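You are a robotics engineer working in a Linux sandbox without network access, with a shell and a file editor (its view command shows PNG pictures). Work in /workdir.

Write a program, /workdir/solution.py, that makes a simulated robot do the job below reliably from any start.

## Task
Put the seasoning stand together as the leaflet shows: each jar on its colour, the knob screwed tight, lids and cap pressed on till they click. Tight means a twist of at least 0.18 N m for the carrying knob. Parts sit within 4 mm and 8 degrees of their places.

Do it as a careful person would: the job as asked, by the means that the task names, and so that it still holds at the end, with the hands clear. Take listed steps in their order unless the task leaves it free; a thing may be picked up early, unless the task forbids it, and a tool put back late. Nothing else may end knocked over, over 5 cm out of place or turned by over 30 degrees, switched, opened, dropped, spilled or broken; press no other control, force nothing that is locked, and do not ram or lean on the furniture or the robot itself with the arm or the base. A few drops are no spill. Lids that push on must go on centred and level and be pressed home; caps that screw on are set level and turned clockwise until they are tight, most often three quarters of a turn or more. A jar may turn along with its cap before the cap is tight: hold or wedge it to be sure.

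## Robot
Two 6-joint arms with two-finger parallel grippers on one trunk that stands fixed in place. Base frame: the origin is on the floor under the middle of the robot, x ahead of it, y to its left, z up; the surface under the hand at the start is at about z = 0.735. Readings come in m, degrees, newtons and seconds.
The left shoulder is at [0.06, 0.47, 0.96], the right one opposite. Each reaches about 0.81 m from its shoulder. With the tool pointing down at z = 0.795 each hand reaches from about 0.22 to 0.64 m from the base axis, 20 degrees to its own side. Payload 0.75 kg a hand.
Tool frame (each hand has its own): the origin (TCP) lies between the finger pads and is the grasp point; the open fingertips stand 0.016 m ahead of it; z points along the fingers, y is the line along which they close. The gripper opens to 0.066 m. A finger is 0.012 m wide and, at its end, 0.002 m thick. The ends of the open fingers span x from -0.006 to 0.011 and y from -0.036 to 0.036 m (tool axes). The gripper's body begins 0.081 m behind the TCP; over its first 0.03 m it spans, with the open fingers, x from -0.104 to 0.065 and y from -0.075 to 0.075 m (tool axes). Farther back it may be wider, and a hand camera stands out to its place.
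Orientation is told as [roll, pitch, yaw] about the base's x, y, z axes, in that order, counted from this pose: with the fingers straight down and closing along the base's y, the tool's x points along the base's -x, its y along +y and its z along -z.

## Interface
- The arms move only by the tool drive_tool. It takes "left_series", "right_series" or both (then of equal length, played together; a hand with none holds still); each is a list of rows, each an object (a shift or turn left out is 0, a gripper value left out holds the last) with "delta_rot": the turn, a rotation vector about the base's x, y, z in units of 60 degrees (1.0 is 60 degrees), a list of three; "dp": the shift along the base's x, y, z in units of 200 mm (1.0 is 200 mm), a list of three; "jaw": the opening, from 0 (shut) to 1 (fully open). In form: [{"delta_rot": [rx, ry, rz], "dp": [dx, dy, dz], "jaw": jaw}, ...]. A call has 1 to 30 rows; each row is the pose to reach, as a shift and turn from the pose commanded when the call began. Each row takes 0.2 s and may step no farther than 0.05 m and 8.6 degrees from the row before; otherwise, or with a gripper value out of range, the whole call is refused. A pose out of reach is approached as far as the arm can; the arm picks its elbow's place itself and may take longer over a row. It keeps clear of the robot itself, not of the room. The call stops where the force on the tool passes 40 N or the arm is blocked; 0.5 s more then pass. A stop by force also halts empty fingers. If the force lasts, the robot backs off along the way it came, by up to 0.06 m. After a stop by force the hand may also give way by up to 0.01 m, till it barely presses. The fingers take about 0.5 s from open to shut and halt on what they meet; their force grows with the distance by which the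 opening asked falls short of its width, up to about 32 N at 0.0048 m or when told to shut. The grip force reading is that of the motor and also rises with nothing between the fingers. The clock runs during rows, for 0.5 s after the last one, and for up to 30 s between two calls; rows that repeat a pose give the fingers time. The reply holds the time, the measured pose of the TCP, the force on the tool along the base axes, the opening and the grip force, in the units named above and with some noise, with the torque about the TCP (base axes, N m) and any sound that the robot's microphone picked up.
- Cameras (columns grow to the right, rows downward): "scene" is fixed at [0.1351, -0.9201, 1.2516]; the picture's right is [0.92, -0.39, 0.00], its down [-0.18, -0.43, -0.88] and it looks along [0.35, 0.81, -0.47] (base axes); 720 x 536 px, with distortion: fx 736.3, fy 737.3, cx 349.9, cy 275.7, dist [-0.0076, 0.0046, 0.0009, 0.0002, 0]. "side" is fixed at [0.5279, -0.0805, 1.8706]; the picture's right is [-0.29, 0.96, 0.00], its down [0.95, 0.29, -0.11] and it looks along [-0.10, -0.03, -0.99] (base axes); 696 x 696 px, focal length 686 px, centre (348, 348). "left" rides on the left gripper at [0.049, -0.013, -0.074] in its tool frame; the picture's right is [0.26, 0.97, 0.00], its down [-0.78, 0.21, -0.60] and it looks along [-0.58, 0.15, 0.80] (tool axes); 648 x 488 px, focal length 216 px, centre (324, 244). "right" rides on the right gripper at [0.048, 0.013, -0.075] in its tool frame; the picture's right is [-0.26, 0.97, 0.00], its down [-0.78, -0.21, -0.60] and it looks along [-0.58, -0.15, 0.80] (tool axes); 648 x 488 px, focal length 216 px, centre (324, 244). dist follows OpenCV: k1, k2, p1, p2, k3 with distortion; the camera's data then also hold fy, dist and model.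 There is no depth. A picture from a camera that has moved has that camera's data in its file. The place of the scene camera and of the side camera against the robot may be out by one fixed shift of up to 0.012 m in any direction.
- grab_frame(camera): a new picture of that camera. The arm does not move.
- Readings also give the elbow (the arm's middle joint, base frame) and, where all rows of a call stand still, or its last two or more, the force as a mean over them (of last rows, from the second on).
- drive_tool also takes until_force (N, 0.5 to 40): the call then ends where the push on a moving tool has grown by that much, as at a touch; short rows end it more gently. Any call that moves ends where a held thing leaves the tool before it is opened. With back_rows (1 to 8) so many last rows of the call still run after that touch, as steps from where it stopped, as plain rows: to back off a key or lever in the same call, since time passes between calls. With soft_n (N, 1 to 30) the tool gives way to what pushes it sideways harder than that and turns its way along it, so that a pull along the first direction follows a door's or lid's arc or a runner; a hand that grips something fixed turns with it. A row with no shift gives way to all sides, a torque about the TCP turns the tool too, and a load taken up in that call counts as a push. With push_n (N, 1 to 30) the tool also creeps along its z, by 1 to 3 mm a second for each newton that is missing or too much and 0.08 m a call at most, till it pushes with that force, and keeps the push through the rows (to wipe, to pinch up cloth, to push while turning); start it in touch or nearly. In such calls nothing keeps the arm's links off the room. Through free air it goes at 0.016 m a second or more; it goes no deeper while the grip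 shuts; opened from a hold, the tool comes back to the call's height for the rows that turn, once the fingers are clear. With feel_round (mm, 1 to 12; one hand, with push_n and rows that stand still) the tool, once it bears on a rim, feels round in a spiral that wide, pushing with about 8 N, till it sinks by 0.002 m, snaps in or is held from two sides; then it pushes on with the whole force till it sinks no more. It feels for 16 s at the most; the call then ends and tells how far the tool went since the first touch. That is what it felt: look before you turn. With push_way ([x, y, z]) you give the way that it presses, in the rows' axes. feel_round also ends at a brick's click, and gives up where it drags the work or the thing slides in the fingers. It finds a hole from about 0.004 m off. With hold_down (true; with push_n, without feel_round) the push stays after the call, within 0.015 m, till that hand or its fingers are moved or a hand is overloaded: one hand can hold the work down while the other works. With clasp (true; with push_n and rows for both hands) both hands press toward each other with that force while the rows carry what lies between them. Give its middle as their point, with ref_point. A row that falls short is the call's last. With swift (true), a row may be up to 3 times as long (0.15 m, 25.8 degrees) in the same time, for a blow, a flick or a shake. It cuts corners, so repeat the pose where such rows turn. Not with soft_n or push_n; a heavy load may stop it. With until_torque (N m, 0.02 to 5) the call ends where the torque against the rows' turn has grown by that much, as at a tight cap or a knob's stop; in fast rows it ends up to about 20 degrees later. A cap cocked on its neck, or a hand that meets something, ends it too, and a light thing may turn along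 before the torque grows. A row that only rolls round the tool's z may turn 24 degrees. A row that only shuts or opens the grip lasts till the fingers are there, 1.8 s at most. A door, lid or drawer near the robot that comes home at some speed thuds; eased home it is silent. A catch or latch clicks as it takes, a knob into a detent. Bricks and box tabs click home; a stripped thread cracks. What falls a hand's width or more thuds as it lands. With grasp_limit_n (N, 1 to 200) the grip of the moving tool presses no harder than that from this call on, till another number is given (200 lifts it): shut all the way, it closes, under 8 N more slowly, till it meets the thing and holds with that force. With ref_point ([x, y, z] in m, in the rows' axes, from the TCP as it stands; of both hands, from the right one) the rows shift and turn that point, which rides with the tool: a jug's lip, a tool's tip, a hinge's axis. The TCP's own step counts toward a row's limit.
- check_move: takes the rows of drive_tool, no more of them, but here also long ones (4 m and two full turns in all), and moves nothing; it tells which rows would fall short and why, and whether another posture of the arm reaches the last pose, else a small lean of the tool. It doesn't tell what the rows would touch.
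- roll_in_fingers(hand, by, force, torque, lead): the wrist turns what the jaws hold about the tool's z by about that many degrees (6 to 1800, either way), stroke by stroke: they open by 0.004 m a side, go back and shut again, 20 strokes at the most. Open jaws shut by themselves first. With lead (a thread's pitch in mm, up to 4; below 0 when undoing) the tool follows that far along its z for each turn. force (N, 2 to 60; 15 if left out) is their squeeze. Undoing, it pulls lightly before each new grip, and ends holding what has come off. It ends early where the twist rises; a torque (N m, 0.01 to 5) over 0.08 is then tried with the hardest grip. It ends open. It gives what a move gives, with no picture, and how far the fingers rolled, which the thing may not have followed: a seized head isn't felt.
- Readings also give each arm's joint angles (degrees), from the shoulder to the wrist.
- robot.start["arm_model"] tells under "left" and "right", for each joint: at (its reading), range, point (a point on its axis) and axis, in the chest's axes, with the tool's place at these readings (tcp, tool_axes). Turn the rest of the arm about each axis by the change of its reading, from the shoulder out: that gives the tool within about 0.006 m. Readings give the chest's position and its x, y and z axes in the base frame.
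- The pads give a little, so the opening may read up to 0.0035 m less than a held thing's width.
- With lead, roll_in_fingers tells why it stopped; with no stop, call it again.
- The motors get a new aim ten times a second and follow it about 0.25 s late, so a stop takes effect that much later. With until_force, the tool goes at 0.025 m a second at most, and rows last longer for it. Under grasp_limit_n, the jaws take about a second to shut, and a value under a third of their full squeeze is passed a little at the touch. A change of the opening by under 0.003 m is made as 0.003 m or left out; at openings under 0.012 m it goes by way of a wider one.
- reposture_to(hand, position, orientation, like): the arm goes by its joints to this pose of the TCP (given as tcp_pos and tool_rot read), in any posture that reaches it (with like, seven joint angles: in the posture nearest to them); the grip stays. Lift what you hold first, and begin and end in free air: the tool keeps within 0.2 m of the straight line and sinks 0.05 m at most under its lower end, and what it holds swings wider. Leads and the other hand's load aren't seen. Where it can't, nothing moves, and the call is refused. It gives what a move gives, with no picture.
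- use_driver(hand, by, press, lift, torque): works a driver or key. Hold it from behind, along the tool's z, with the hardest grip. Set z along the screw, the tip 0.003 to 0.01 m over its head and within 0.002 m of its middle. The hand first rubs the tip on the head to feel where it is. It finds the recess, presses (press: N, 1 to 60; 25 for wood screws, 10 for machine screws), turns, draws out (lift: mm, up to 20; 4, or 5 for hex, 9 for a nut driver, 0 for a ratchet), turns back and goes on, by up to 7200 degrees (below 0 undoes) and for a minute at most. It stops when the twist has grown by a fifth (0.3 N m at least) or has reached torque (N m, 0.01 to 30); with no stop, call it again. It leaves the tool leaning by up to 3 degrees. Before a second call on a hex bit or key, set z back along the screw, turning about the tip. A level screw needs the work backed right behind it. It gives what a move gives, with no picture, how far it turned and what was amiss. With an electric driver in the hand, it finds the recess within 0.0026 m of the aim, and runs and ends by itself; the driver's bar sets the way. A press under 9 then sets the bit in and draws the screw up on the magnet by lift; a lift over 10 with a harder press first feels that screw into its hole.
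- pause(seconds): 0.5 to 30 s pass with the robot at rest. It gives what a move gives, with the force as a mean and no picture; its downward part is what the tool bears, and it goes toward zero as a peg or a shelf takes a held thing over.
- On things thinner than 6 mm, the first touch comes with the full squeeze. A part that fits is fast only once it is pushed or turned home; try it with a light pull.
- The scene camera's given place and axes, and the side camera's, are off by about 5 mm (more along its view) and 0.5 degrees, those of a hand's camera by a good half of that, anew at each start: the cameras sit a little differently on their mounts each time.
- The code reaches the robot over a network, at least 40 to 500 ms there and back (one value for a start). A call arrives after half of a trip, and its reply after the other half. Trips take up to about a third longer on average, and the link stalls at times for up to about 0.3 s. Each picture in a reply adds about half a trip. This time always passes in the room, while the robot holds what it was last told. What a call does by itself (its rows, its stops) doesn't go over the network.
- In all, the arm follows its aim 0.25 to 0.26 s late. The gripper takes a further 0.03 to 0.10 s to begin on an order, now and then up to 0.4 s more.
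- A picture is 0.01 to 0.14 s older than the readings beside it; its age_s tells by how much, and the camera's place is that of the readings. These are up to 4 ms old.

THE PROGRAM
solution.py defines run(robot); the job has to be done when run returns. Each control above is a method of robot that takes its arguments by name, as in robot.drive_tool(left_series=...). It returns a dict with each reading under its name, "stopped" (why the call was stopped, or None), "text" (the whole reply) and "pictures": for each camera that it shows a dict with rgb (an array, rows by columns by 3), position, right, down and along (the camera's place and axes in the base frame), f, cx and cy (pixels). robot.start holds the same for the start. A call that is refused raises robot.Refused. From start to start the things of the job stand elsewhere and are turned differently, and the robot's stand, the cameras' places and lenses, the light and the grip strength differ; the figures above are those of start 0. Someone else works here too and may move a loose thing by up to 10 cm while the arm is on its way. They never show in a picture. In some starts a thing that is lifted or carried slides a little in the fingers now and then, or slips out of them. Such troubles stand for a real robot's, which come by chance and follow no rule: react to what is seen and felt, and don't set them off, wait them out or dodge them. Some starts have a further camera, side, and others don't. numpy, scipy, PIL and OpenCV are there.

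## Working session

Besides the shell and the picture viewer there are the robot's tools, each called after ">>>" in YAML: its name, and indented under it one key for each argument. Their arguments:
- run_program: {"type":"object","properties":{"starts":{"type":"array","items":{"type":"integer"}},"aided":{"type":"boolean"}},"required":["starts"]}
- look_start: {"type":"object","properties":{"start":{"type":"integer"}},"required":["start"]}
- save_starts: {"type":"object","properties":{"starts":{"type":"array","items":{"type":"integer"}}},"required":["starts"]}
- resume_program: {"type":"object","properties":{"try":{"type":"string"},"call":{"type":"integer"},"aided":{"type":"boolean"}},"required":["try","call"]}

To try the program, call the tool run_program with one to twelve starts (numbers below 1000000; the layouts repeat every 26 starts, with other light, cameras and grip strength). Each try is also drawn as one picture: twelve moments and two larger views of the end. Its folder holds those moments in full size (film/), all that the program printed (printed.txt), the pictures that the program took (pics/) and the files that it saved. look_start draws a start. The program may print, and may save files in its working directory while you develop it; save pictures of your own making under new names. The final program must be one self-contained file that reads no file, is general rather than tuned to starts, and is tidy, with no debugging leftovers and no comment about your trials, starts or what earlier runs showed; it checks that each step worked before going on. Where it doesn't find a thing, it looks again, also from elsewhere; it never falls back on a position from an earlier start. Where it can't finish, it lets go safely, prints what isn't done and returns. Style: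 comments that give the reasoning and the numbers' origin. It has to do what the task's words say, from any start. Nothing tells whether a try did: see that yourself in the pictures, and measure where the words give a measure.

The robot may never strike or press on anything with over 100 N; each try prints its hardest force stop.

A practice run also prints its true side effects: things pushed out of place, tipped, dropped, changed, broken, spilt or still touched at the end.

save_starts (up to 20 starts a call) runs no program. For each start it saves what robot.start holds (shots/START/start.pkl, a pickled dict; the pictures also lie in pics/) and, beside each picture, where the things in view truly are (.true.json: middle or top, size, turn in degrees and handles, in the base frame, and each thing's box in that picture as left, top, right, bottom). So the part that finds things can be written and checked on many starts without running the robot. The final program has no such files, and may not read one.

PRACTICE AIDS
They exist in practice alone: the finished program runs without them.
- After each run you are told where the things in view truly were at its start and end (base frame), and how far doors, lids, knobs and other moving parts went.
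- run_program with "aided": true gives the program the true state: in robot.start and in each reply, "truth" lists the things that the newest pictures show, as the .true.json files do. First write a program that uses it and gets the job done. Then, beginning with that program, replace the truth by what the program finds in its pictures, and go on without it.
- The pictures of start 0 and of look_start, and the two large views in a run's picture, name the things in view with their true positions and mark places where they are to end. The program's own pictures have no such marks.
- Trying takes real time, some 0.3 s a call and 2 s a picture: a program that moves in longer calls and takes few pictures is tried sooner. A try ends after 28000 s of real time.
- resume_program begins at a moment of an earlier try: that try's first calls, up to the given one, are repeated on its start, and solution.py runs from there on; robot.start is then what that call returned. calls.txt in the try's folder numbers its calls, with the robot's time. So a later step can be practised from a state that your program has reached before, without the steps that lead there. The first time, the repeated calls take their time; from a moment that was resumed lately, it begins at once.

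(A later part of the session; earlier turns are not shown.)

```bash
cd /workdir && cat src/g_grip.py src/h_hand.py
```

```text
# ---------------------------------------------------------------- choosing grips
# Neither arm reaches everything, and parts may lie on their side. So a part may have to be set down
# on the way, and taken again differently or by the other hand.

# The tool's pose in the part's frame, the width between the fingers, and what speaks against it.
Grip = namedtuple("Grip", "pose width cost")
SPINS = frame(rot_z(np.arange(24) * 15 * DEG))
HOVER = 10 * MM
NO_WAY = 100  # the cost of what can't be done; it grows on with how much is missing


class Mouth(namedtuple("Mouth", "on point play")):
    """An opening on a thing that a part's foot has to find, and the play round the foot in it (mm)."""

    @property
    def place(self):
        return apply(self.on.pose, np.array(self.point) * MM)


class Spot:
    """A pose on another thing, the mouths that a part's foot passes on its way there, and how far it may fall."""

    def __init__(self, on, offset, mouths=(), fall=0.0):
        self.on, self.offset, self.mouths, self.fall = on, offset, mouths, fall

    @property
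    def seat(self):
        return self.on.pose @ self.offset

    @property
    def pose(self):
        return shift(0, 0, self.fall) @ self.seat

    @property
    def lift(self):
        """How far the part has to rise to be free."""
        return max([mouth.place[2] - self.pose[2, 3] for mouth in self.mouths] + [15 * MM]) + HOVER

    @property
    def snaps(self):
        return self.on.kind in (JAR, POT)

    def distance(self, thing):
        return np.linalg.norm(thing.pose[:3, 3] - self.seat[:3, 3])

    def holds(self, thing):
        """Whether a part has clicked in here, or sits here with a little to spare of the 4 mm and 8 degrees allowed."""
        if self.snaps:
            return thing.fast
        return self.distance(thing) < 3.8 * MM and angle_between(thing.pose[:3, 2], self.seat[:3, 2]) < 7 * DEG


def stand_off(tools, share=1.0):
    """The way from a grip to where the hand is free: half of it back along the fingers, half straight up."""
    return shift(0, 0, max(share - 0.5, 0) * 50 * MM) @ tools @ shift(0, 0, -min(share, 0.5) * 46 * MM)


def grips_of(kind, places, pitches=(*range(-70, -40, 4), *range(-35, 36, 7), *range(42, 71, 4))):
    """Grips at (point, bearing of the pitch, width, cost), at each pitch at which the hand clears the part."""
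    found = []
    for point, bearing, width, cost in places:
        for pitch in pitches:
            pose = pointing(np.array(point) * MM, bearing * DEG, pitch * DEG) @ shift(*-GRIP_POINT)
            balls = hand_balls((width + 6) * MM)
            if all((distance_to(kind, np.eye(4), apply(stand_off(pose, share), balls[:, :3])) - balls[:, 3]).min() > 0.5 * MM
                   for share in (0, 0.75)):
                # A camera that looks down a tall part's axis sees neither its foot nor how it leans.
                aside = np.linalg.norm(apply(pose, [49 * MM, 0, -74 * MM])[:2]) / MM
                blind = kind.height / (20 * MM) * np.exp(-(aside / (width / 2 + 8)) ** 6)
                found.append(Grip(pose, width * MM, cost + blind + (pitch / 90) ** 2))
    return found


def on_axis(*places):
    return [((0, 0, height), 0, width, cost) for height, width, cost in places]


GRIPS = {
    SPACER: grips_of(SPACER, on_axis((19, 22, 0))),
    KNOB: grips_of(KNOB, on_axis((79, 33.6, 0), (50, 15.6, 0.2)), range(-90, 91, 10)),
    JAR: grips_of(JAR, on_axis((58, 50, 0), (42, 50, 0.1), (65, 50, 0.3))),
    LID: grips_of(LID, on_axis((19.5, 14.2, 0))),
    POT: grips_of(POT, on_axis((55, 25.5, 0), (66, 22.7, 0.3))),
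    CAP: grips_of(CAP, on_axis((12.5, 30, 0))),
    # A spoon is taken under its bowl, which passes edge-on between the fingers. If it has fallen, its bowl lies
    # flat; then it is taken farther from the bowl, and above its axis so that the fingertips clear the table.
    SPOON: grips_of(SPOON, [((0, 0, 63), bearing, 12, 0) for bearing in (75, 90, 105, 255, 270, 285)], range(-27, 55, 9))
    + [grip for bearing, way in ((0, 1), (180, -1))
       for grip in grips_of(SPOON, [((-4.5, 0, z), bearing, 12, 2) for z in (40, 55)], way * np.arange(38, 63, 6))],
    # The plate is taken between a jar's hole and its end: from that far out it can be turned finely on the stud.
    PLATE: grips_of(PLATE, [((x, y, 4), bearing, 42.5, 0) for x in (-35, 35) for y in (-103.7, 103.7)
                            for bearing in (0, 180)], range(-45, 46, 5)),
}


def spins_of(kind):
    return SPINS[:1] if kind in (PLATE, SPOON) else SPINS


def squared(kind, pose):
    """A round part's pose, spun about its axis so that one of its grips closes level."""
    if kind in (PLATE, SPOON):
        return pose
    axis = pose[:3, 2]
    across = unit(np.cross(axis, UP if abs(axis[2]) < 0.995 else [1, 0, 0]))
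    return frame(np.array([np.cross(across, axis), across, axis]).T, pose[:3, 3])


def posture_costs(arm, tools, lift):
    """What speaks against the arm taking each pose, lifting from it and backing off."""
    q = arm.joints_for(np.stack([tools, shift(0, 0, lift) @ tools, stand_off(tools, 0.5)]))
    room = np.minimum(leeway(q).min(0), (off_trunk(arm.side, q[0]) - 15 * MM) * DEG / (3 * MM))
    bend = (q[..., 2] - CRANK).min(0).clip(DEG)
    tilt = np.arccos(-tools[..., 2, 2].clip(-1, 1))
    # A nearly straight elbow or wrist magnifies the motors' tremor.
    cost = ((tilt / (60 * DEG)) ** 2 + (22 * DEG / bend) ** 2 + (9 * DEG / q[..., 4].min(0).clip(DEG)) ** 2
            + 0.3 * (q[0, ..., 5] / (90 * DEG)) ** 2 + 0.3 * (q[0, ..., 3] / (45 * DEG)) ** 2
            + 1.5 * np.exp(-room.clip(0) / (4 * DEG)))
    return np.where(room > 0, cost, NO_WAY - 10 * room / DEG)


def crowding(world, thing, tools, width, spot):
    """What the neighbours have against each tool pose, and the opening that suits it best."""
    stations = np.stack([stand_off(tools, share) for share in (0, 0.25, 0.5, 1)], 1)
    lifted = frame(pos=np.outer([0.4, 1], [0, 0, spot.lift])) @ tools[:, None]
    loaded = clearance(world, lifted, hand_balls(width), [thing]).min(1)
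    costs, openings = [], np.minimum(width + np.array([16, 9]) * MM, FULLY_OPEN)
    for opening, narrow in zip(openings, (0, 0.25)):
        room = np.minimum(clearance(world, stations, hand_balls(opening), [thing]).min(1), loaded)
        costs.append(np.where(room > 1 * MM, narrow + (4.5 * MM / room.clip(1 * MM)) ** 2, NO_WAY - 10 * room / MM))
    return np.min(costs, 0), openings[np.argmin(costs, 0)]


def best_hold(world, thing, arm, grip, spot):
    """The cost of a grip at a spot, with the tool's pose in the part's frame and the opening."""
    poses = spins_of(thing.kind) @ grip.pose
    costs = posture_costs(arm, spot.pose @ poses, spot.lift)
    order, best = np.argsort(costs), (np.inf, poses[0], FULLY_OPEN)
    for batch in (order[:3], order[3:9], order[9:]):
        if len(batch) and costs[batch[0]] < best[0] - 0.2:
            more, openings = crowding(world, thing, spot.pose @ poses[batch], grip.width, spot)
            k = np.argmin(costs[batch] + more)
            best = min(best, (costs[batch[k]] + more[k], poses[batch[k]], openings[k]), key=lambda hold: hold[0])
    return best


def plan_move(world, thing, goal, barred=()):
    """The cheapest chain of up to three moves to the goal; grips that have failed count as dearer.

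    Gives the first move (arm, grip, opening, where to) and the chain's cost. The neighbours are costly to
    check, so that is done only for the chain that seems best, till the best is one that has been checked.
    """
    choices = [(arm, grip) for arm in world.arms for grip in GRIPS[thing.kind]]
    tools = spins_of(thing.kind) @ np.array([grip.pose for grip in GRIPS[thing.kind]])[:, None]
    own = np.array([grip.cost + 1.5 + 3 * barred.count((arm, id(grip))) for arm, grip in choices])
    spots, holds = [Spot(thing, inverse(thing.pose) @ squared(thing.kind, thing.pose), thing.mouths), goal], {}
    costs = np.zeros((0, len(choices)))
    for lap in range(2):
        costs = np.vstack([costs] + [np.concatenate([posture_costs(arm, spot.pose @ tools, spot.lift).min(1)
                                                     for arm in world.arms]) for spot in spots[len(costs):]])
        while True:
            edges = (costs[:, None] + costs[None] + own).min(2)
            np.fill_diagonal(edges, 0)
            chains = edges[0][:, None] + edges + edges[:, 1]
            a, b = np.unravel_index(chains.argmin(), chains.shape)
            chain = list(dict.fromkeys([0, a, b, 1]))
            moves = [(i, j, np.argmin(costs[i] + costs[j] + own)) for i, j in zip(chain, chain[1:])]
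            unchecked = [(k, g) for i, j, g in moves for k in (i, j) if (k, g) not in holds]
            if not unchecked or chains[a, b] > 0.8 * NO_WAY:
                break
            for k, g in unchecked:
                holds[k, g] = best_hold(world, thing, *choices[g], spots[k])
                costs[k, g] = holds[k, g][0]
        if chains[a, b] < 4.5 or lap:
            break
        spots += stop_overs(world, thing)
    if chains[a, b] > 0.8 * NO_WAY:
        return Move(*[None] * 5, NO_WAY)
    (_, j, g), (arm, grip) = moves[0], choices[moves[0][2]]
    return Move(arm, grip, inverse(thing.pose) @ spots[0].pose @ holds[0, g][1], holds[0, g][2], spots[j], chains[a, b])


Move = namedtuple("Move", "arm grip tool opening to cost")


def stand_hole(world, at, plays):
    """A place in the stand: through the plate, into the base."""
    return Spot(world.base, shift(*np.r_[at, FLOOR] * MM),
                (Mouth(world.plate, (*at, 5), plays[0]), Mouth(world.base, (*at, BASE_TOP), plays[1])), 3 * MM)


def collar(world, at, spin=np.eye(4)):
    return Spot(world.bench, shift(*np.r_[at, 0] * MM) @ spin, (Mouth(world.bench, (*at, 15.5), 1.0),), 3 * MM)


def spoon_rests(world, thing):
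    """A spoon can't stand by itself. On its way it stays in an empty collar, or in the pot's hole.

    There it leans on the rim, toward the robot: by 8.6 mm of play over 44.5 mm of height, 11 degrees.
    """
    leaning = frame(rot_y(-10.5 * DEG), np.r_[POT_HOLE, FLOOR + 1] * MM)
    spots = [Spot(world.base, leaning @ spin, (Mouth(world.plate, (*POT_HOLE, 5), 3),), 1 * MM) for spin in SPINS]
    spots += [collar(world, at, spin) for at in COLLARS for spin in SPINS]
    taken = np.array([other.pose[:2, 3] for other in world.known() if other is not thing])
    return [spot for spot in spots if np.linalg.norm(taken - spot.pose[:2, 3], axis=1).min() > 20 * MM]


def parking_spots(world, thing, rots):
    """Free places on the bare table between the robot and the mat, for a part turned in any of these ways."""
    found, others = [], [other for other in world.known() if other is not thing]
    for x, y, rot in itertools.product((0.29, 0.335), np.arange(-0.24, 0.25, 0.06), rots):
        points = apply(frame(rot), thing.kind.skin - thing.kind.middle)
        pose = frame(rot, [x, y, TABLE_TOP - points[:, 2].min()]) @ shift(*-thing.kind.middle)
        if min(distance_to(other.kind, other.pose, apply(pose, thing.kind.skin)).min() for other in others) > 20 * MM:
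            found.append(Spot(world.bench, inverse(world.bench.pose) @ squared(thing.kind, pose)))
    return found


def stop_overs(world, thing):
    """Where a part can be set down on its way. One that lies on its side can also be laid down again, turned."""
    if thing is world.plate:
        return [Spot(world.bench, shift(*np.array(RAILS) * MM))]
    spots = spoon_rests(world, thing) if thing.kind is SPOON else parking_spots(world, thing, [np.eye(3)])
    if thing.pose[2, 2] < 0.5:
        spots += parking_spots(world, thing, rot_z(np.arange(0, 360, 45) * DEG) @ rot_y(np.pi / 2))
    return spots


# ---------------------------------------------------------------- taking and setting down

class Missed(Exception):
    """Something didn't go as planned; the parts that it names have to be looked for again."""

    def __init__(self, why, *lost):
        super().__init__(why)
        self.lost = lost


def feel_load(arm):
    if arm.held and arm.width < max(arm.held_width - 7 * MM, arm.held_width / 2):
        raise Missed(f"the {arm.held.name} slipped out of the fingers", arm.held)


def free_move(world, arm, pose):
    stopped = travel(world, arm, pose)
    feel_load(arm)
    if stopped and "reach" not in stopped:
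        raise Missed(f"the {arm.side} hand met something on its way")


def rest(world, arm):
    """Out of the other hand's way, high over the arm's own end of the table."""
    pose = pointing([0.27, world.bench.pose[1, 3] + np.sign(SHOULDERS[arm.side][1]) * 0.38, 0.99], 0, 0)
    if np.linalg.norm(difference(pose, arm.true_pose())[:3]) > 30 * MM:
        free_move(world, arm, pose)


def check(world, arm, *things):
    """Look at parts, which have to be about where they are expected as far as they are in sight."""
    feel_load(arm)
    view = world.look(arm, *things)
    lost = [thing for thing in things if view.fits[thing].share < 0.5 and view.fits[thing].count >= 12]
    if lost:
        raise Missed(f"the {lost[0].name} isn't seen where it was", *lost)
    return view


def mind_neighbours(world, view, point):
    """Before the hand goes down among loose parts, see that they still stand where they stood."""
    moved = []
    for other in world.known()[3:]:
        if not (other in world.stand or other.holder or other in view.fits) and np.linalg.norm(other.middle - point) < 0.14:
            world.loosen(other, 1 * MM)
            found = world.measure(view, other)
            if found.count > 25 and found.share < 0.35 and other.alarms < 2:
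                other.alarms += 1
                moved.append(other)
    if moved:
        raise Missed(f"the {moved[0].name} has been moved", *moved)


def back_off(arm):
    glide(arm, *(stand_off(arm.true_pose(), share) for share in (0.5, 1)))


def take(world, thing, move):
    """Come up to a part along the fingers, looking on the way, grip it and lift it free."""
    arm = move.arm

    def tool(share=0.0):
        return stand_off(thing.pose @ move.tool, share)

    rest(world, world.other(arm))
    arm.opening = move.opening
    free_move(world, arm, tool(1))
    world.loosen(thing, 0.5 * MM)
    mind_neighbours(world, check(world, arm, thing), thing.middle)
    for share in (0.5, 0):
        glide(arm, tool(share))
        check(world, arm, thing)
    settle(arm, tool())
    if np.linalg.norm(miss_at(arm, tool(), GRIP_POINT)[:3]) > 4.5 * MM:
        back_off(arm)
        raise Missed(f"the {arm.side} hand doesn't get round the {thing.name}")
    lift = Spot(thing, np.eye(4), thing.mouths).lift
    arm.grip(0)
    if abs(arm.width - move.grip.width) > 6 * MM:
        arm.grip(move.opening)
        back_off(arm)
        raise Missed(f"the fingers didn't close on the {thing.name} as they should", thing)
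    # The fingers have pushed the part to their middle.
    pose = arm.true_pose()
    aside = apply(inverse(pose) @ tool(), GRIP_POINT)[1]
    world.hand_over(thing, frame(pos=-aside * pose[:3, 1]) @ thing.pose, arm)
    world.doubt(thing, spread(0.8 * MM, 1 * DEG))
    if thing in world.stand:
        world.stand.remove(thing)
    if any(mouth.on in world.stand for mouth in thing.mouths):
        world.jostle(1 * MM)
    arm.held, arm.held_width, arm.held_opening = thing, arm.width, move.opening
    arm.drive.weigh(0.6)
    glide(arm, shift(0, 0, lift) @ pose)
    world.loosen(thing, 1 * MM)
    check(world, arm, thing)
    thing.mouths = ()


class Carry:
    """A part in a hand on its way to a spot."""

    def __init__(self, world, thing, spot):
        self.world, self.thing, self.arm, self.spot = world, thing, thing.holder, spot
        grip = Grip(inverse(thing.place), self.arm.held_width + 1 * MM, 0)
        self.cost, hold, self.opening = best_hold(world, thing, self.arm, grip, spot)
        self.spin = hold @ thing.place

    def tool(self, foot):
        """The tool's pose that has the part square to its spot, with its foot at a point."""
        return frame((self.spot.pose @ self.spin)[:3, :3], foot) @ inverse(self.thing.place)

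    def look(self, shaken=0.15 * MM):
        world = self.world
        world.loosen(self.thing, shaken)
        others = [thing for thing in (world.base, self.spot.on) if thing in world.stand and self.spot.on in world.stand]
        if others:
            world.jostle(shaken / 2)
        if self.spot.snaps:
            world.loosen(self.spot.on, shaken / 3)
        return check(world, self.arm, *others, self.thing)

    def move(self, foot, within, **options):
        inch(self.arm, self.tool(foot), self.thing.place[:3, 3], np.array([within, within, 1.5 * MM]), **options)
        feel_load(self.arm)

    def approach(self):
        free_move(self.world, self.arm, self.tool(self.spot.pose[:3, 3] + self.spot.lift * UP))
        mind_neighbours(self.world, self.look(1 * MM), self.spot.pose[:3, 3])

    def hover(self, mouth, aside):
        """Hold the foot just over a mouth, as nearly centred as the play calls for."""
        within = max(0.6, 0.55 * mouth.play) * MM
        for _ in range(3):
            settle(self.arm, self.tool(mouth.place + aside + 3 * MM * UP), self.thing.place[:3, 3],
                   np.array([within, within, 1.4 * MM]), tries=3)
            self.look()
            if np.linalg.norm((self.thing.pose[:3, 3] - mouth.place - aside)[:2]) < within + 0.3 * MM:
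                return

    def enter(self, mouth):
        """Bring the foot into a mouth. The arm is too coarse to be sure of that, so it pecks till it is in."""
        def depth():
            return mouth.place[2] - self.thing.pose[2, 3]

        first = mouth.place
        for attempt in range(14):
            aside = 0.1 * MM * attempt * rot_z(2.4 * attempt)[0]  # an ever wider spiral
            self.hover(mouth, aside)
            for deep in (4 * MM, 6.5 * MM):
                self.move(mouth.place + aside - deep * UP, 0.5 * MM, pace=2.5 * MM, touching=True)
                if not 0.5 * MM < depth() < 4 * MM:
                    break
            self.look(0.7 * MM)
            if depth() > 3 * MM:
                return
            glide(self.arm, self.tool(mouth.place + 3.5 * MM * UP), touching=True)
            if np.linalg.norm(mouth.place - first) > 10 * MM:
                break
        raise Missed(f"the {self.thing.name} doesn't go in")

    def lower(self):
        for _ in range(2):
            if self.thing.pose[2, 3] - self.spot.pose[2, 3] > 1 * MM:
                glide(self.arm, self.tool(self.spot.pose[:3, 3]), pace=6 * MM, touching=True)
        feel_load(self.arm)

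    def press(self):
        """Push straight down, ever harder, till it clicks. Gives whether it did."""
        arm, foot = self.arm, self.thing.place[:3, 3]
        q, clicks, start = arm.q, arm.clicks, self.thing.pose[:2, 3]
        for force in range(6, 35, 4):  # such fits take 5 to 25 N
            stopped = arm.push(q, foot, -force * UP)
            if stopped or arm.clicks > clicks or np.linalg.norm(self.thing.pose[:2, 3] - start) > 4 * MM:
                break
        arm.push(q, foot, 0 * UP)
        return arm.clicks > clicks

    def let_go(self):
        world, arm, thing, spot = self.world, self.arm, self.thing, self.spot
        pose = spot.seat @ self.spin
        if not spot.mouths:
            pose[:2, 3] = thing.pose[:2, 3]
        arm.grip(self.opening)
        arm.drive.weigh(0)
        world.put(thing, pose, spread(0.8 * MM, (0.5 if thing is world.plate else 1.2) * DEG), spot.on)
        arm.held, thing.mouths = None, spot.mouths
        if spot.on in world.stand:
            world.stand.append(thing)
            world.jostle(0.5 * MM)
        back_off(arm)
        check(world, arm, *[world.base][:thing in world.stand], *[thing][:not thing.fast])

    def set_down(self):
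        """Take the part to its spot and leave it there; one that goes on a jar or the pot is pressed home."""
        clicks = self.arm.clicks
        self.approach()
        for mouth in self.spot.mouths:
            self.enter(mouth)
        self.lower()
        if self.spot.snaps:
            for _ in range(3):
                if self.arm.clicks > clicks or self.press():
                    break
                self.look(1 * MM)
                self.move(self.spot.pose[:3, 3], 0.5 * MM, touching=True)
            self.thing.fast = self.arm.clicks > clicks
        self.let_go()
```

```bash
cd /workdir && cat src/i_screw.py src/j_find.py
```

```text
# ---------------------------------------------------------------- screwing the knob

LEAD = 1 * MM  # an M6 thread
TWIST = 0.25  # N m: safely over the 0.18 that is asked
PRESS = 12  # N: about three times the stand's weight, well within what the fingers hold


class Wrench:
    """A hand that turns the knob stroke by stroke. It can't reach there upright, so it swings round the stud."""
    OPENING = 47 * MM

    def __init__(self, world, knob):
        self.world, self.knob = world, knob
        self.home = world.base.pose[:2, 3]
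        spins, options = np.arange(-180, 180, 10) * DEG, []
        for arm, grip in itertools.product(world.arms, GRIPS[KNOB]):
            if grip.width > 30 * MM and abs(grip.pose[2, 2]) > 0.7:
                tools = shift(*self.home, MAT_TOP + PLATE_TOP * MM) @ frame(rot_z(spins)) @ grip.pose
                costs = posture_costs(arm, tools, 5 * MM)
                for first, count in itertools.product(range(len(spins)), range(5, 17)):
                    worst = np.take(costs, range(first, first + count), mode="wrap").max()
                    options.append((worst + 16 / count, spins[first], (count - 1) * 10 * DEG, arm, grip))
        _, self.low, span, self.arm, self.grip = min(options, key=lambda option: option[0])
        self.high = self.low + span

    def tool(self, angle):
        return frame(rot_z(angle), [*self.world.base.pose[:2, 3], self.knob.pose[2, 3]]) @ self.grip.pose

    def arc(self, start, end, step):
        angles = np.linspace(start, end, int(abs(end - start) / step) + 2)[1:]
        return self.arm.joints_for(np.array([self.tool(angle) for angle in angles]))

    def turn(self):
        """Turn clockwise till the stroke ends or the twist rises. Gives why the robot stopped, or None.

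        The base lies loose. So the hand presses it onto the mat meanwhile, and leans toward where it lay at first.
        """
        arm = self.arm
        force = np.r_[np.clip((self.home - self.world.base.pose[:2, 3]) / (2 * MM), -6, 6), -PRESS]
        path = self.arc(self.high, self.low, (3 if self.gap() < 2 * MM else 6) * DEG)
        arm.push(arm.q, GRIP_POINT, force, rows=2)
        stopped = arm.follow([q + arm.yielding(q, GRIP_POINT, force) for q in path], touching=True, until_torque=TWIST)
        if not stopped:
            arm.push(arm.q, GRIP_POINT, 0 * force, rows=2)
        return stopped

    def gap(self):
        """How far the knob has yet to go down to the plate."""
        return self.knob.pose[2, 3] - MAT_TOP - PLATE_TOP * MM

    def angle(self):
        spin, middle = (self.arm.true_pose() @ inverse(self.grip.pose))[:3, :3], (self.low + self.high) / 2
        return middle + wrap(np.arctan2(spin[1, 0], spin[0, 0]) - middle)

    def stroke(self):
        """Grip, turn clockwise, let go and look. Gives whether the twist rose."""
        world, arm, knob = self.world, self.arm, self.knob
        if self.angle() < self.high - 5 * DEG:
            arm.follow(self.arc(self.angle(), self.high, 6 * DEG))
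        settle(arm, self.tool(self.high), tries=3)
        arm.grip(0)
        stopped = self.turn()
        sunk = LEAD * (self.high - self.angle()) / (2 * np.pi)
        arm.grip(self.OPENING)
        knob.place = shift(0, 0, -sunk) @ knob.place
        world.doubt(knob, spread(0.15 * MM, 0.1 * DEG))
        world.doubt(world.plate, spread(0.1 * MM, [0, 0, 0.2 * DEG]))
        world.jostle(2 * MM if stopped else 1 * MM, 4 * DEG if stopped else 0.6 * DEG)
        check(world, arm, world.base, knob)
        return bool(stopped) and "torque" in stopped


def screw(world, knob):
    """Turn the knob down till the twist rises at the very start of a stroke, just as it did in the one before."""
    wrench, was_tight = Wrench(world, knob), False
    arm = wrench.arm
    rest(world, world.other(arm))
    arm.opening = wrench.OPENING
    free_move(world, arm, stand_off(wrench.tool(wrench.high)))
    check(world, arm, knob)
    glide(arm, *(stand_off(wrench.tool(wrench.high), share) for share in (0.5, 0)))
    for _ in range(int(10 * 2 * np.pi / (wrench.high - wrench.low))):  # six turns should do
        tight = wrench.stroke()
        if tight and was_tight and wrench.high - wrench.angle() < 25 * DEG:
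            knob.fast = wrench.gap() < 2 * MM  # higher up, it would only be jammed
            break
        was_tight = tight
    back_off(arm)


# ---------------------------------------------------------------- finding things

def grid(x0, x1, y0, y1, step):
    return np.array([(x, y, 0) for x in np.arange(x0, x1, step) for y in np.arange(y0, y1, step)])


def outline_scores(view, solids, motions, most, covers=()):
    """How well the solids' edges lie on the picture's after each of many small motions, and the share in sight."""
    points, tangents = visible_edges(view, solids, covers, most=most)
    if len(points) < 8:
        return np.zeros((2, len(motions)))
    along = view.project(points + 1e-4 * tangents) - view.project(points)
    ways = np.round(np.arctan2(along[:, 1], along[:, 0]) / (np.pi / 8)).astype(int) % 8
    pixels = view.project(apply(motions, points))
    x, y = np.moveaxis((pixels + 0.5).clip(0, view.size - 1).astype(int), -1, 0)
    shown = view.shows(pixels)
    return (view.edge_map[y, x, ways] * shown).sum(1) / (shown.sum(1) + 4), shown.mean(1)


def find_bench(view):
    """The mat's pose in the scene camera's picture, wherever it lies within the arms' reach."""
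    best = []
    for angle in np.arange(-6, 7, 2) * DEG:
        pose, shifts = frame(rot_z(angle), [0.48, 0, MAT_TOP]), frame(pos=grid(-0.12, 0.12, -0.3, 0.3, 5 * MM))
        scores = np.prod(outline_scores(view, [(shape, pose) for shape in BENCH.seen + BASE.seen], shifts, 150), 0)
        best.append((scores.max(), shifts[scores.argmax()] @ pose))
    return max(best, key=lambda found: found[0])[1]


# A part's colour as log(R/G), log(B/G) and log(G), each less the mat's in the same picture, which takes out
# the camera's cast; then the radius and height (mm) of a ring of points that lie within that colour.
TINTS = {"spoon": (0.53, -0.49, -0.3, 3, 45), "plate": (0.38, -0.42, 0.3, 9, 5), "pot": (-0.49, 0.49, -0.5, 6, 35),
         "cap": (0.37, -0.85, 0, 7, 12), "pickle": (0.05, -0.47, 0.1, 12, 30), "chilli": (0.72, -0.26, -0.2, 12, 30),
         "sugar": (0.24, 0.09, 0.5, 12, 30), "lid": (0.25, 0.14, -0.1, 19, 9), "knob": (0.56, -0.09, -0.4, 8, 78),
         "peanut": (0.38, -0.19, 0.2, 12, 30), "spacer": (0.42, -0.28, 0.1, 7, 20)}


def ground(world, places, skip):
    """The height of what a part would lie on at each place."""
    heights = np.full(len(places), TABLE_TOP)
    for thing in {world.bench, world.base, world.plate} - {skip}:
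        slab, local = thing.kind.seen[0], apply(inverse(thing.pose), places)
        over = ((local > slab.low) & (local < slab.high))[:, :2].all(1)
        heights[over] = np.maximum(heights[over], thing.pose[2, 3] + slab.high[2])
    return heights


def mat_pixels(world, view):
    mat = apply(world.bench.pose, grid(-0.08, 0.19, -0.41, 0.41, 10 * MM))
    pixels = view.project(mat[ground(world, mat, None) < MAT_TOP + 5 * MM])
    return pixels[view.shows(pixels)]


class Search:
    """Looks for a part in pictures taken from several sides: by its colour first, then by its outline."""

    def __init__(self, world, views, thing):
        self.world, self.views, self.thing, self.kind = world, views, thing, thing.kind
        *tint, radius, height = TINTS[thing.name.split()[0]]
        self.ring = circle(0, 0, height * MM, radius * MM)[::max(3, int(radius)), :3]
        self.colours = [self.colour_map(view, tint) for view in views]
        self.others = [other for other in world.known() if other is not thing]

    def colour_map(self, view, tint):
        logs = np.log(view.smooth + 4)
        logs = np.dstack([logs[..., 0] - logs[..., 1], logs[..., 2] - logs[..., 1], logs[..., 1]])
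        mat = view.pick(logs, mat_pixels(self.world, view))
        # Of what lies there, the greener half is mat for sure.
        off = logs - np.median(mat[mat[:, 0] <= np.median(mat[:, 0])], 0) - tint
        return np.exp(-0.5 * ((off / [0.14, 0.12 + 0.15 * abs(tint[1]), 0.9]) ** 2).sum(2))

    def colour(self, poses):
        """How well the colour suits each pose in each picture, and how much that picture counts."""
        points, found = apply(poses, self.ring), []
        for view, colours in zip(self.views, self.colours):
            pixels = view.project(points)
            shown = view.shows(pixels).mean(1)
            near = (0.25 / np.linalg.norm(points[:, 0] - view.eye, axis=1)).clip(0, 1) ** 2
            found.append([view.pick(colours, pixels).mean(1), near * shown ** 2])
        return np.moveaxis(found, 1, 0)

    def scores(self, pose, motions, covered=False):
        colours, weights = self.colour(motions @ pose)
        outlines = np.zeros(colours.shape)
        for k in np.argsort(-weights.mean(1))[:5]:
            covers = [solid for other in self.others if covered for solid in other.seen()]
            outlines[k], shown = outline_scores(self.views[k], [(shape, pose) for shape in self.kind.seen], motions, 30, covers)
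            weights[k] *= shown
        weights *= outlines != 0
        return (weights * outlines * (0.25 + colours)).sum(0) / (weights.sum(0) + 0.3)

    def resting(self):
        """The ways in which the part may rest, each with its middle over the origin and its lowest point at zero."""
        rots = [np.eye(3)] if self.kind is not PLATE else list(rot_z(np.arange(-40, 41, 4) * DEG))
        if self.kind not in (LID, PLATE):
            rots += list(rot_z(np.arange(0, 360, 20) * DEG) @ rot_y(np.pi / 2))
        poses = frame(np.array(rots)) @ shift(*-self.kind.middle)
        poses[:, 2, 3] -= apply(poses, self.kind.skin)[..., 2].min(1)
        return poses

    def free(self, middles, margin):
        """Which of these places no other part takes up. One of the same kind would be found a second time."""
        return np.min([distance_to(other.kind, other.pose, middles) - (other.kind is self.kind) * 3 * MM
                       for other in self.others], 0) > margin

    def candidates(self, places):
        places[:, 2] = ground(self.world, places, self.thing)
        found = []
        for pose in self.resting():
            free = self.free(places + apply(pose, self.kind.middle), 2 * MM)
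            colours, weights = self.colour(frame(pos=places[free]) @ pose)
            likely = places[free][(colours * weights).sum(0) > 0.3 * weights.sum(0) + 0.02]
            # An outline hardly changes within 60 mm, so the places share it tile by tile.
            tiles = np.floor(likely[:, :2] / (60 * MM)) @ [1, 100]
            for tile in np.unique(tiles):
                here = likely[tiles == tile]
                middle = here.mean(0)
                scores = self.scores(shift(*middle) @ pose, frame(pos=here - middle))
                found.append((scores.max(), shift(*here[scores.argmax()]) @ pose))
        return sorted(found, key=lambda candidate: -candidate[0])

    def refine(self, pose, grounded=True):
        """Random tries round a pose, ever closer: the part may also lean on the mat's edge."""
        for size in (1, 1, 0.6, 0.35, 0.2):
            steps = self.world.rng.normal(size=(200, 6)) * size * np.r_[[2.5 * MM] * 3, [6 * DEG] * 3]
            steps[0], middle = 0, apply(pose, self.kind.middle)
            motions = frame(Rotation.from_rotvec(steps[:, 3:]).as_matrix(), middle + steps[:, :3]) @ shift(*-middle)
            if grounded:  # it has to touch the ground, and would rather have its middle low
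                points = apply(motions @ pose, self.kind.skin)
                under = ground(self.world, points.reshape(-1, 3), self.thing).reshape(points.shape[:2])
                motions[:, 2, 3] -= (points[..., 2] - under).min(1)
            scores = self.scores(pose, motions, covered=True) - 4 * grounded * (apply(motions, middle)[:, 2] - middle[2])
            pose = motions[scores.argmax()] @ pose
        return scores.max(), pose

    def right_way_round(self, pose):
        """A lying jar's contents look alike from both ends; the empty neck of the glass tells where its mouth is.

        The spacer is alike at both ends, and easier to stand up if its top lies toward the robot.
        """
        def neck(pose):
            outlines, shown = np.array([outline_scores(view, [(NECK, pose)], np.eye(4)[None], 60, [(JAR.seen[0], pose)])
                                        for view in self.views])[..., 0].T
            weights = self.colour(pose[None])[1][:, 0] * shown * (outlines != 0)
            return outlines @ weights / (weights.sum() + 0.1)

        if pose[2, 2] > 0.5 or self.kind not in (JAR, SPACER):
            return pose
        other = pose @ frame(rot_y(np.pi), [0, 0, self.kind.seen[0].profile[:, 1].sum()])
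        return max(pose, other, key=neck if self.kind is JAR else lambda pose: -pose[0, 2])

    def best(self, places, hints=()):
        """The score and pose of the likeliest find among these places, or at one of the poses hinted at."""
        found = [self.refine(pose) for _, pose in self.candidates(places)[:6]] + [self.refine(pose, False) for pose in hints]
        found = [(score, pose) for score, pose in found if self.free(apply(pose, self.kind.middle)[None], 0)]
        score, pose = max(found, key=lambda find: find[0], default=(0, np.eye(4)))
        return score, self.right_way_round(pose)


def viewpoint(world, point, away):
    """The arm and pose that point at a place from so far away with least strain. There the fingers don't hide it."""
    options = []
    for arm in world.arms:
        way = point - SHOULDERS[arm.side]
        poses = np.array([pointing(point, np.arctan2(way[1], way[0]) * share, tilt * DEG) @ shift(0, 0, -away)
                          for share in (0.4, 0.7, 1) for tilt in range(0, 51, 5)])
        costs = posture_costs(arm, poses, 0) + np.where(clearance(world, poses, hand_balls(FULLY_OPEN)) < FAR, 9, 0)
        options.append((costs.min(), arm.side, arm, poses[costs.argmin()]))
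    return min(options)[2:]


def look_round(world, places, away=0.2):
    """Pictures of places on the bench (x, y in mm) from above, all placed by the bench as it is known in the end."""
    places = np.clip(places, [-200, -480], [130, 360]) * MM
    stations, views = [viewpoint(world, apply(world.bench.pose, [x, y, 0]), away) for x, y in places], []
    for arm in dict.fromkeys(arm for arm, _ in stations):
        rest(world, world.other(arm))
        arm.opening = FULLY_OPEN
        for pose in (pose for user, pose in stations if user is arm):
            free_move(world, arm, pose)
            view = world.look(arm)
            if view.placed and len(mat_pixels(world, view)) > 30:
                views.append((view, inverse(world.bench.pose) @ view.pose))
    for view, pose in views:
        view.pose = world.bench.pose @ pose
    return [view for view, _ in views]


# A picture shows about 180 by 400 mm of the table clear of the fingers, so these show every place at least twice.
# Each arm begins where the base or the plate is in sight, which place its camera best.
STATIONS = [(-40, -60), (-40, 140), (-40, 300), (110, 260), (130, 90), (130, -80), (130, -240), (130, -400), (0, -400),
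            (0, -240), (-140, -400), (-140, -260), (-140, -120), (-140, 40)]
# What has been dropped may have rolled to the table's front edge or its ends.
OUTSKIRTS = [(-140, 200), (-100, 360), (-200, 330), (-200, 170), (-200, 20), (-200, -140), (-200, -300), (-200, -460)]
# The score of a find: true ones reach 0.33 to 0.6, look-alikes 0.3 at the most. Near that line, a closer look decides.
FAINT, LIKELY, PLAIN = 0.18, 0.31, 0.36


def locate(world, thing, views, places, hints=()):
    """Search pictures for a part and, if it is there, note its pose. Gives whether it was found."""
    def search(views, places, hints):
        return Search(world, views, thing).best(places, hints) if views else (0, np.eye(4))

    score, pose = search(views, places, hints)
    lying, middle = pose[2, 2] < 0.5, apply(pose, thing.kind.middle)
    if score > FAINT and (score < PLAIN or lying and thing.kind is JAR):  # a jar's glass shows only from close by
        at, along = apply(inverse(world.bench.pose), middle)[:2] / MM, pose[:2, 2] if lying else np.array([0, 1])
        close = look_round(world, [at + reach * along - [15, 0] for reach in (-45, 0, 45)], 0.14)
        score, pose = search(close, grid(-0.03, 0.03, -0.03, 0.03, 4 * MM) + middle, [pose])
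    if score > LIKELY:
        world.put(thing, pose, spread(2.5 * MM, (1 if thing is world.plate else 3) * DEG))
    return score > LIKELY


def table(world, front=-0.23, left=0.44):
    """Places on the table, out to so far in front of and to the left of the bench's origin."""
    return apply(world.bench.pose, grid(front, 0.25, -0.58, left, 4 * MM))


def find_again(world, thing, spots=()):
    """Look for a part round where it was last, then everywhere. It may also be in or on top of one of the spots."""
    seats, found = [(spot.seat, spot.mouths) for spot in spots], False
    hints = [shift(0, 0, up) @ seat for seat, _ in seats for up in (0, 9.5 * MM)]
    if thing in world.stand:
        world.stand.remove(thing)
    if thing.place is not None:
        was, middle = thing.pose, thing.middle
        seats, hints = [(was, thing.mouths)] + seats, [was] + hints
        thing.holder, thing.place, thing.mouths = None, was if thing is world.plate else None, ()
        places = apply(inverse(world.bench.pose), middle)[:2] / MM + [(-70, -60), (50, -60), (50, 60), (-70, 60)]
        found = locate(world, thing, look_round(world, places), grid(-0.15, 0.15, -0.15, 0.15, 4 * MM) + middle, hints)
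    if found or locate(world, thing, look_round(world, STATIONS + OUTSKIRTS), table(world, -0.31, 0.58), hints):
        for seat, mouths in seats:
            if mouths and np.linalg.norm((thing.pose - seat)[:2, 3]) < 6 * MM:
                thing.mouths = mouths
        if any(mouth.on in world.stand for mouth in thing.mouths):
            world.stand.append(thing)


def survey(world):
    """Find the bench, then every part. The most striking ones come first, so the plainer can't be taken for them."""
    bench = world.bench
    bench.place = find_bench(View(world.robot.start["pictures"]["scene"]))
    world.doubt(bench, spread([20 * MM, 20 * MM, 0], [0, 0, 1 * DEG]))
    world.put(world.base, bench.pose, spread([3 * MM, 3 * MM, 0], [0, 0, 1 * DEG]))
    world.put(world.plate, bench.pose @ shift(*np.array(RAILS) * MM), spread([3 * MM, 3 * MM, 0.5 * MM], [0, 0, 1 * DEG]))
    for k, at in enumerate(COLLARS):
        spoon, spot = world.add(f"spoon {k + 1}", SPOON), collar(world, at)
        world.put(spoon, spot.seat, spread([0.7 * MM, 0.7 * MM, 0.3 * MM], [1.5 * DEG, 1.5 * DEG, 4 * DEG]))
        spoon.mouths = spot.mouths
    kinds = {"pot": POT, "cap": CAP, "pickle jar": JAR, "chilli jar": JAR, "sugar jar": JAR,
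             **{f"lid {k + 1}": LID for k in range(4)}, "knob": KNOB, "peanut jar": JAR, "spacer": SPACER}
    missing = [world.add(name, kind) for name, kind in kinds.items()]
    for away in (0.2, 0.16):
        if missing:
            views = look_round(world, STATIONS, away)
            missing = [thing for thing in missing if not locate(world, thing, views, table(world))]
```

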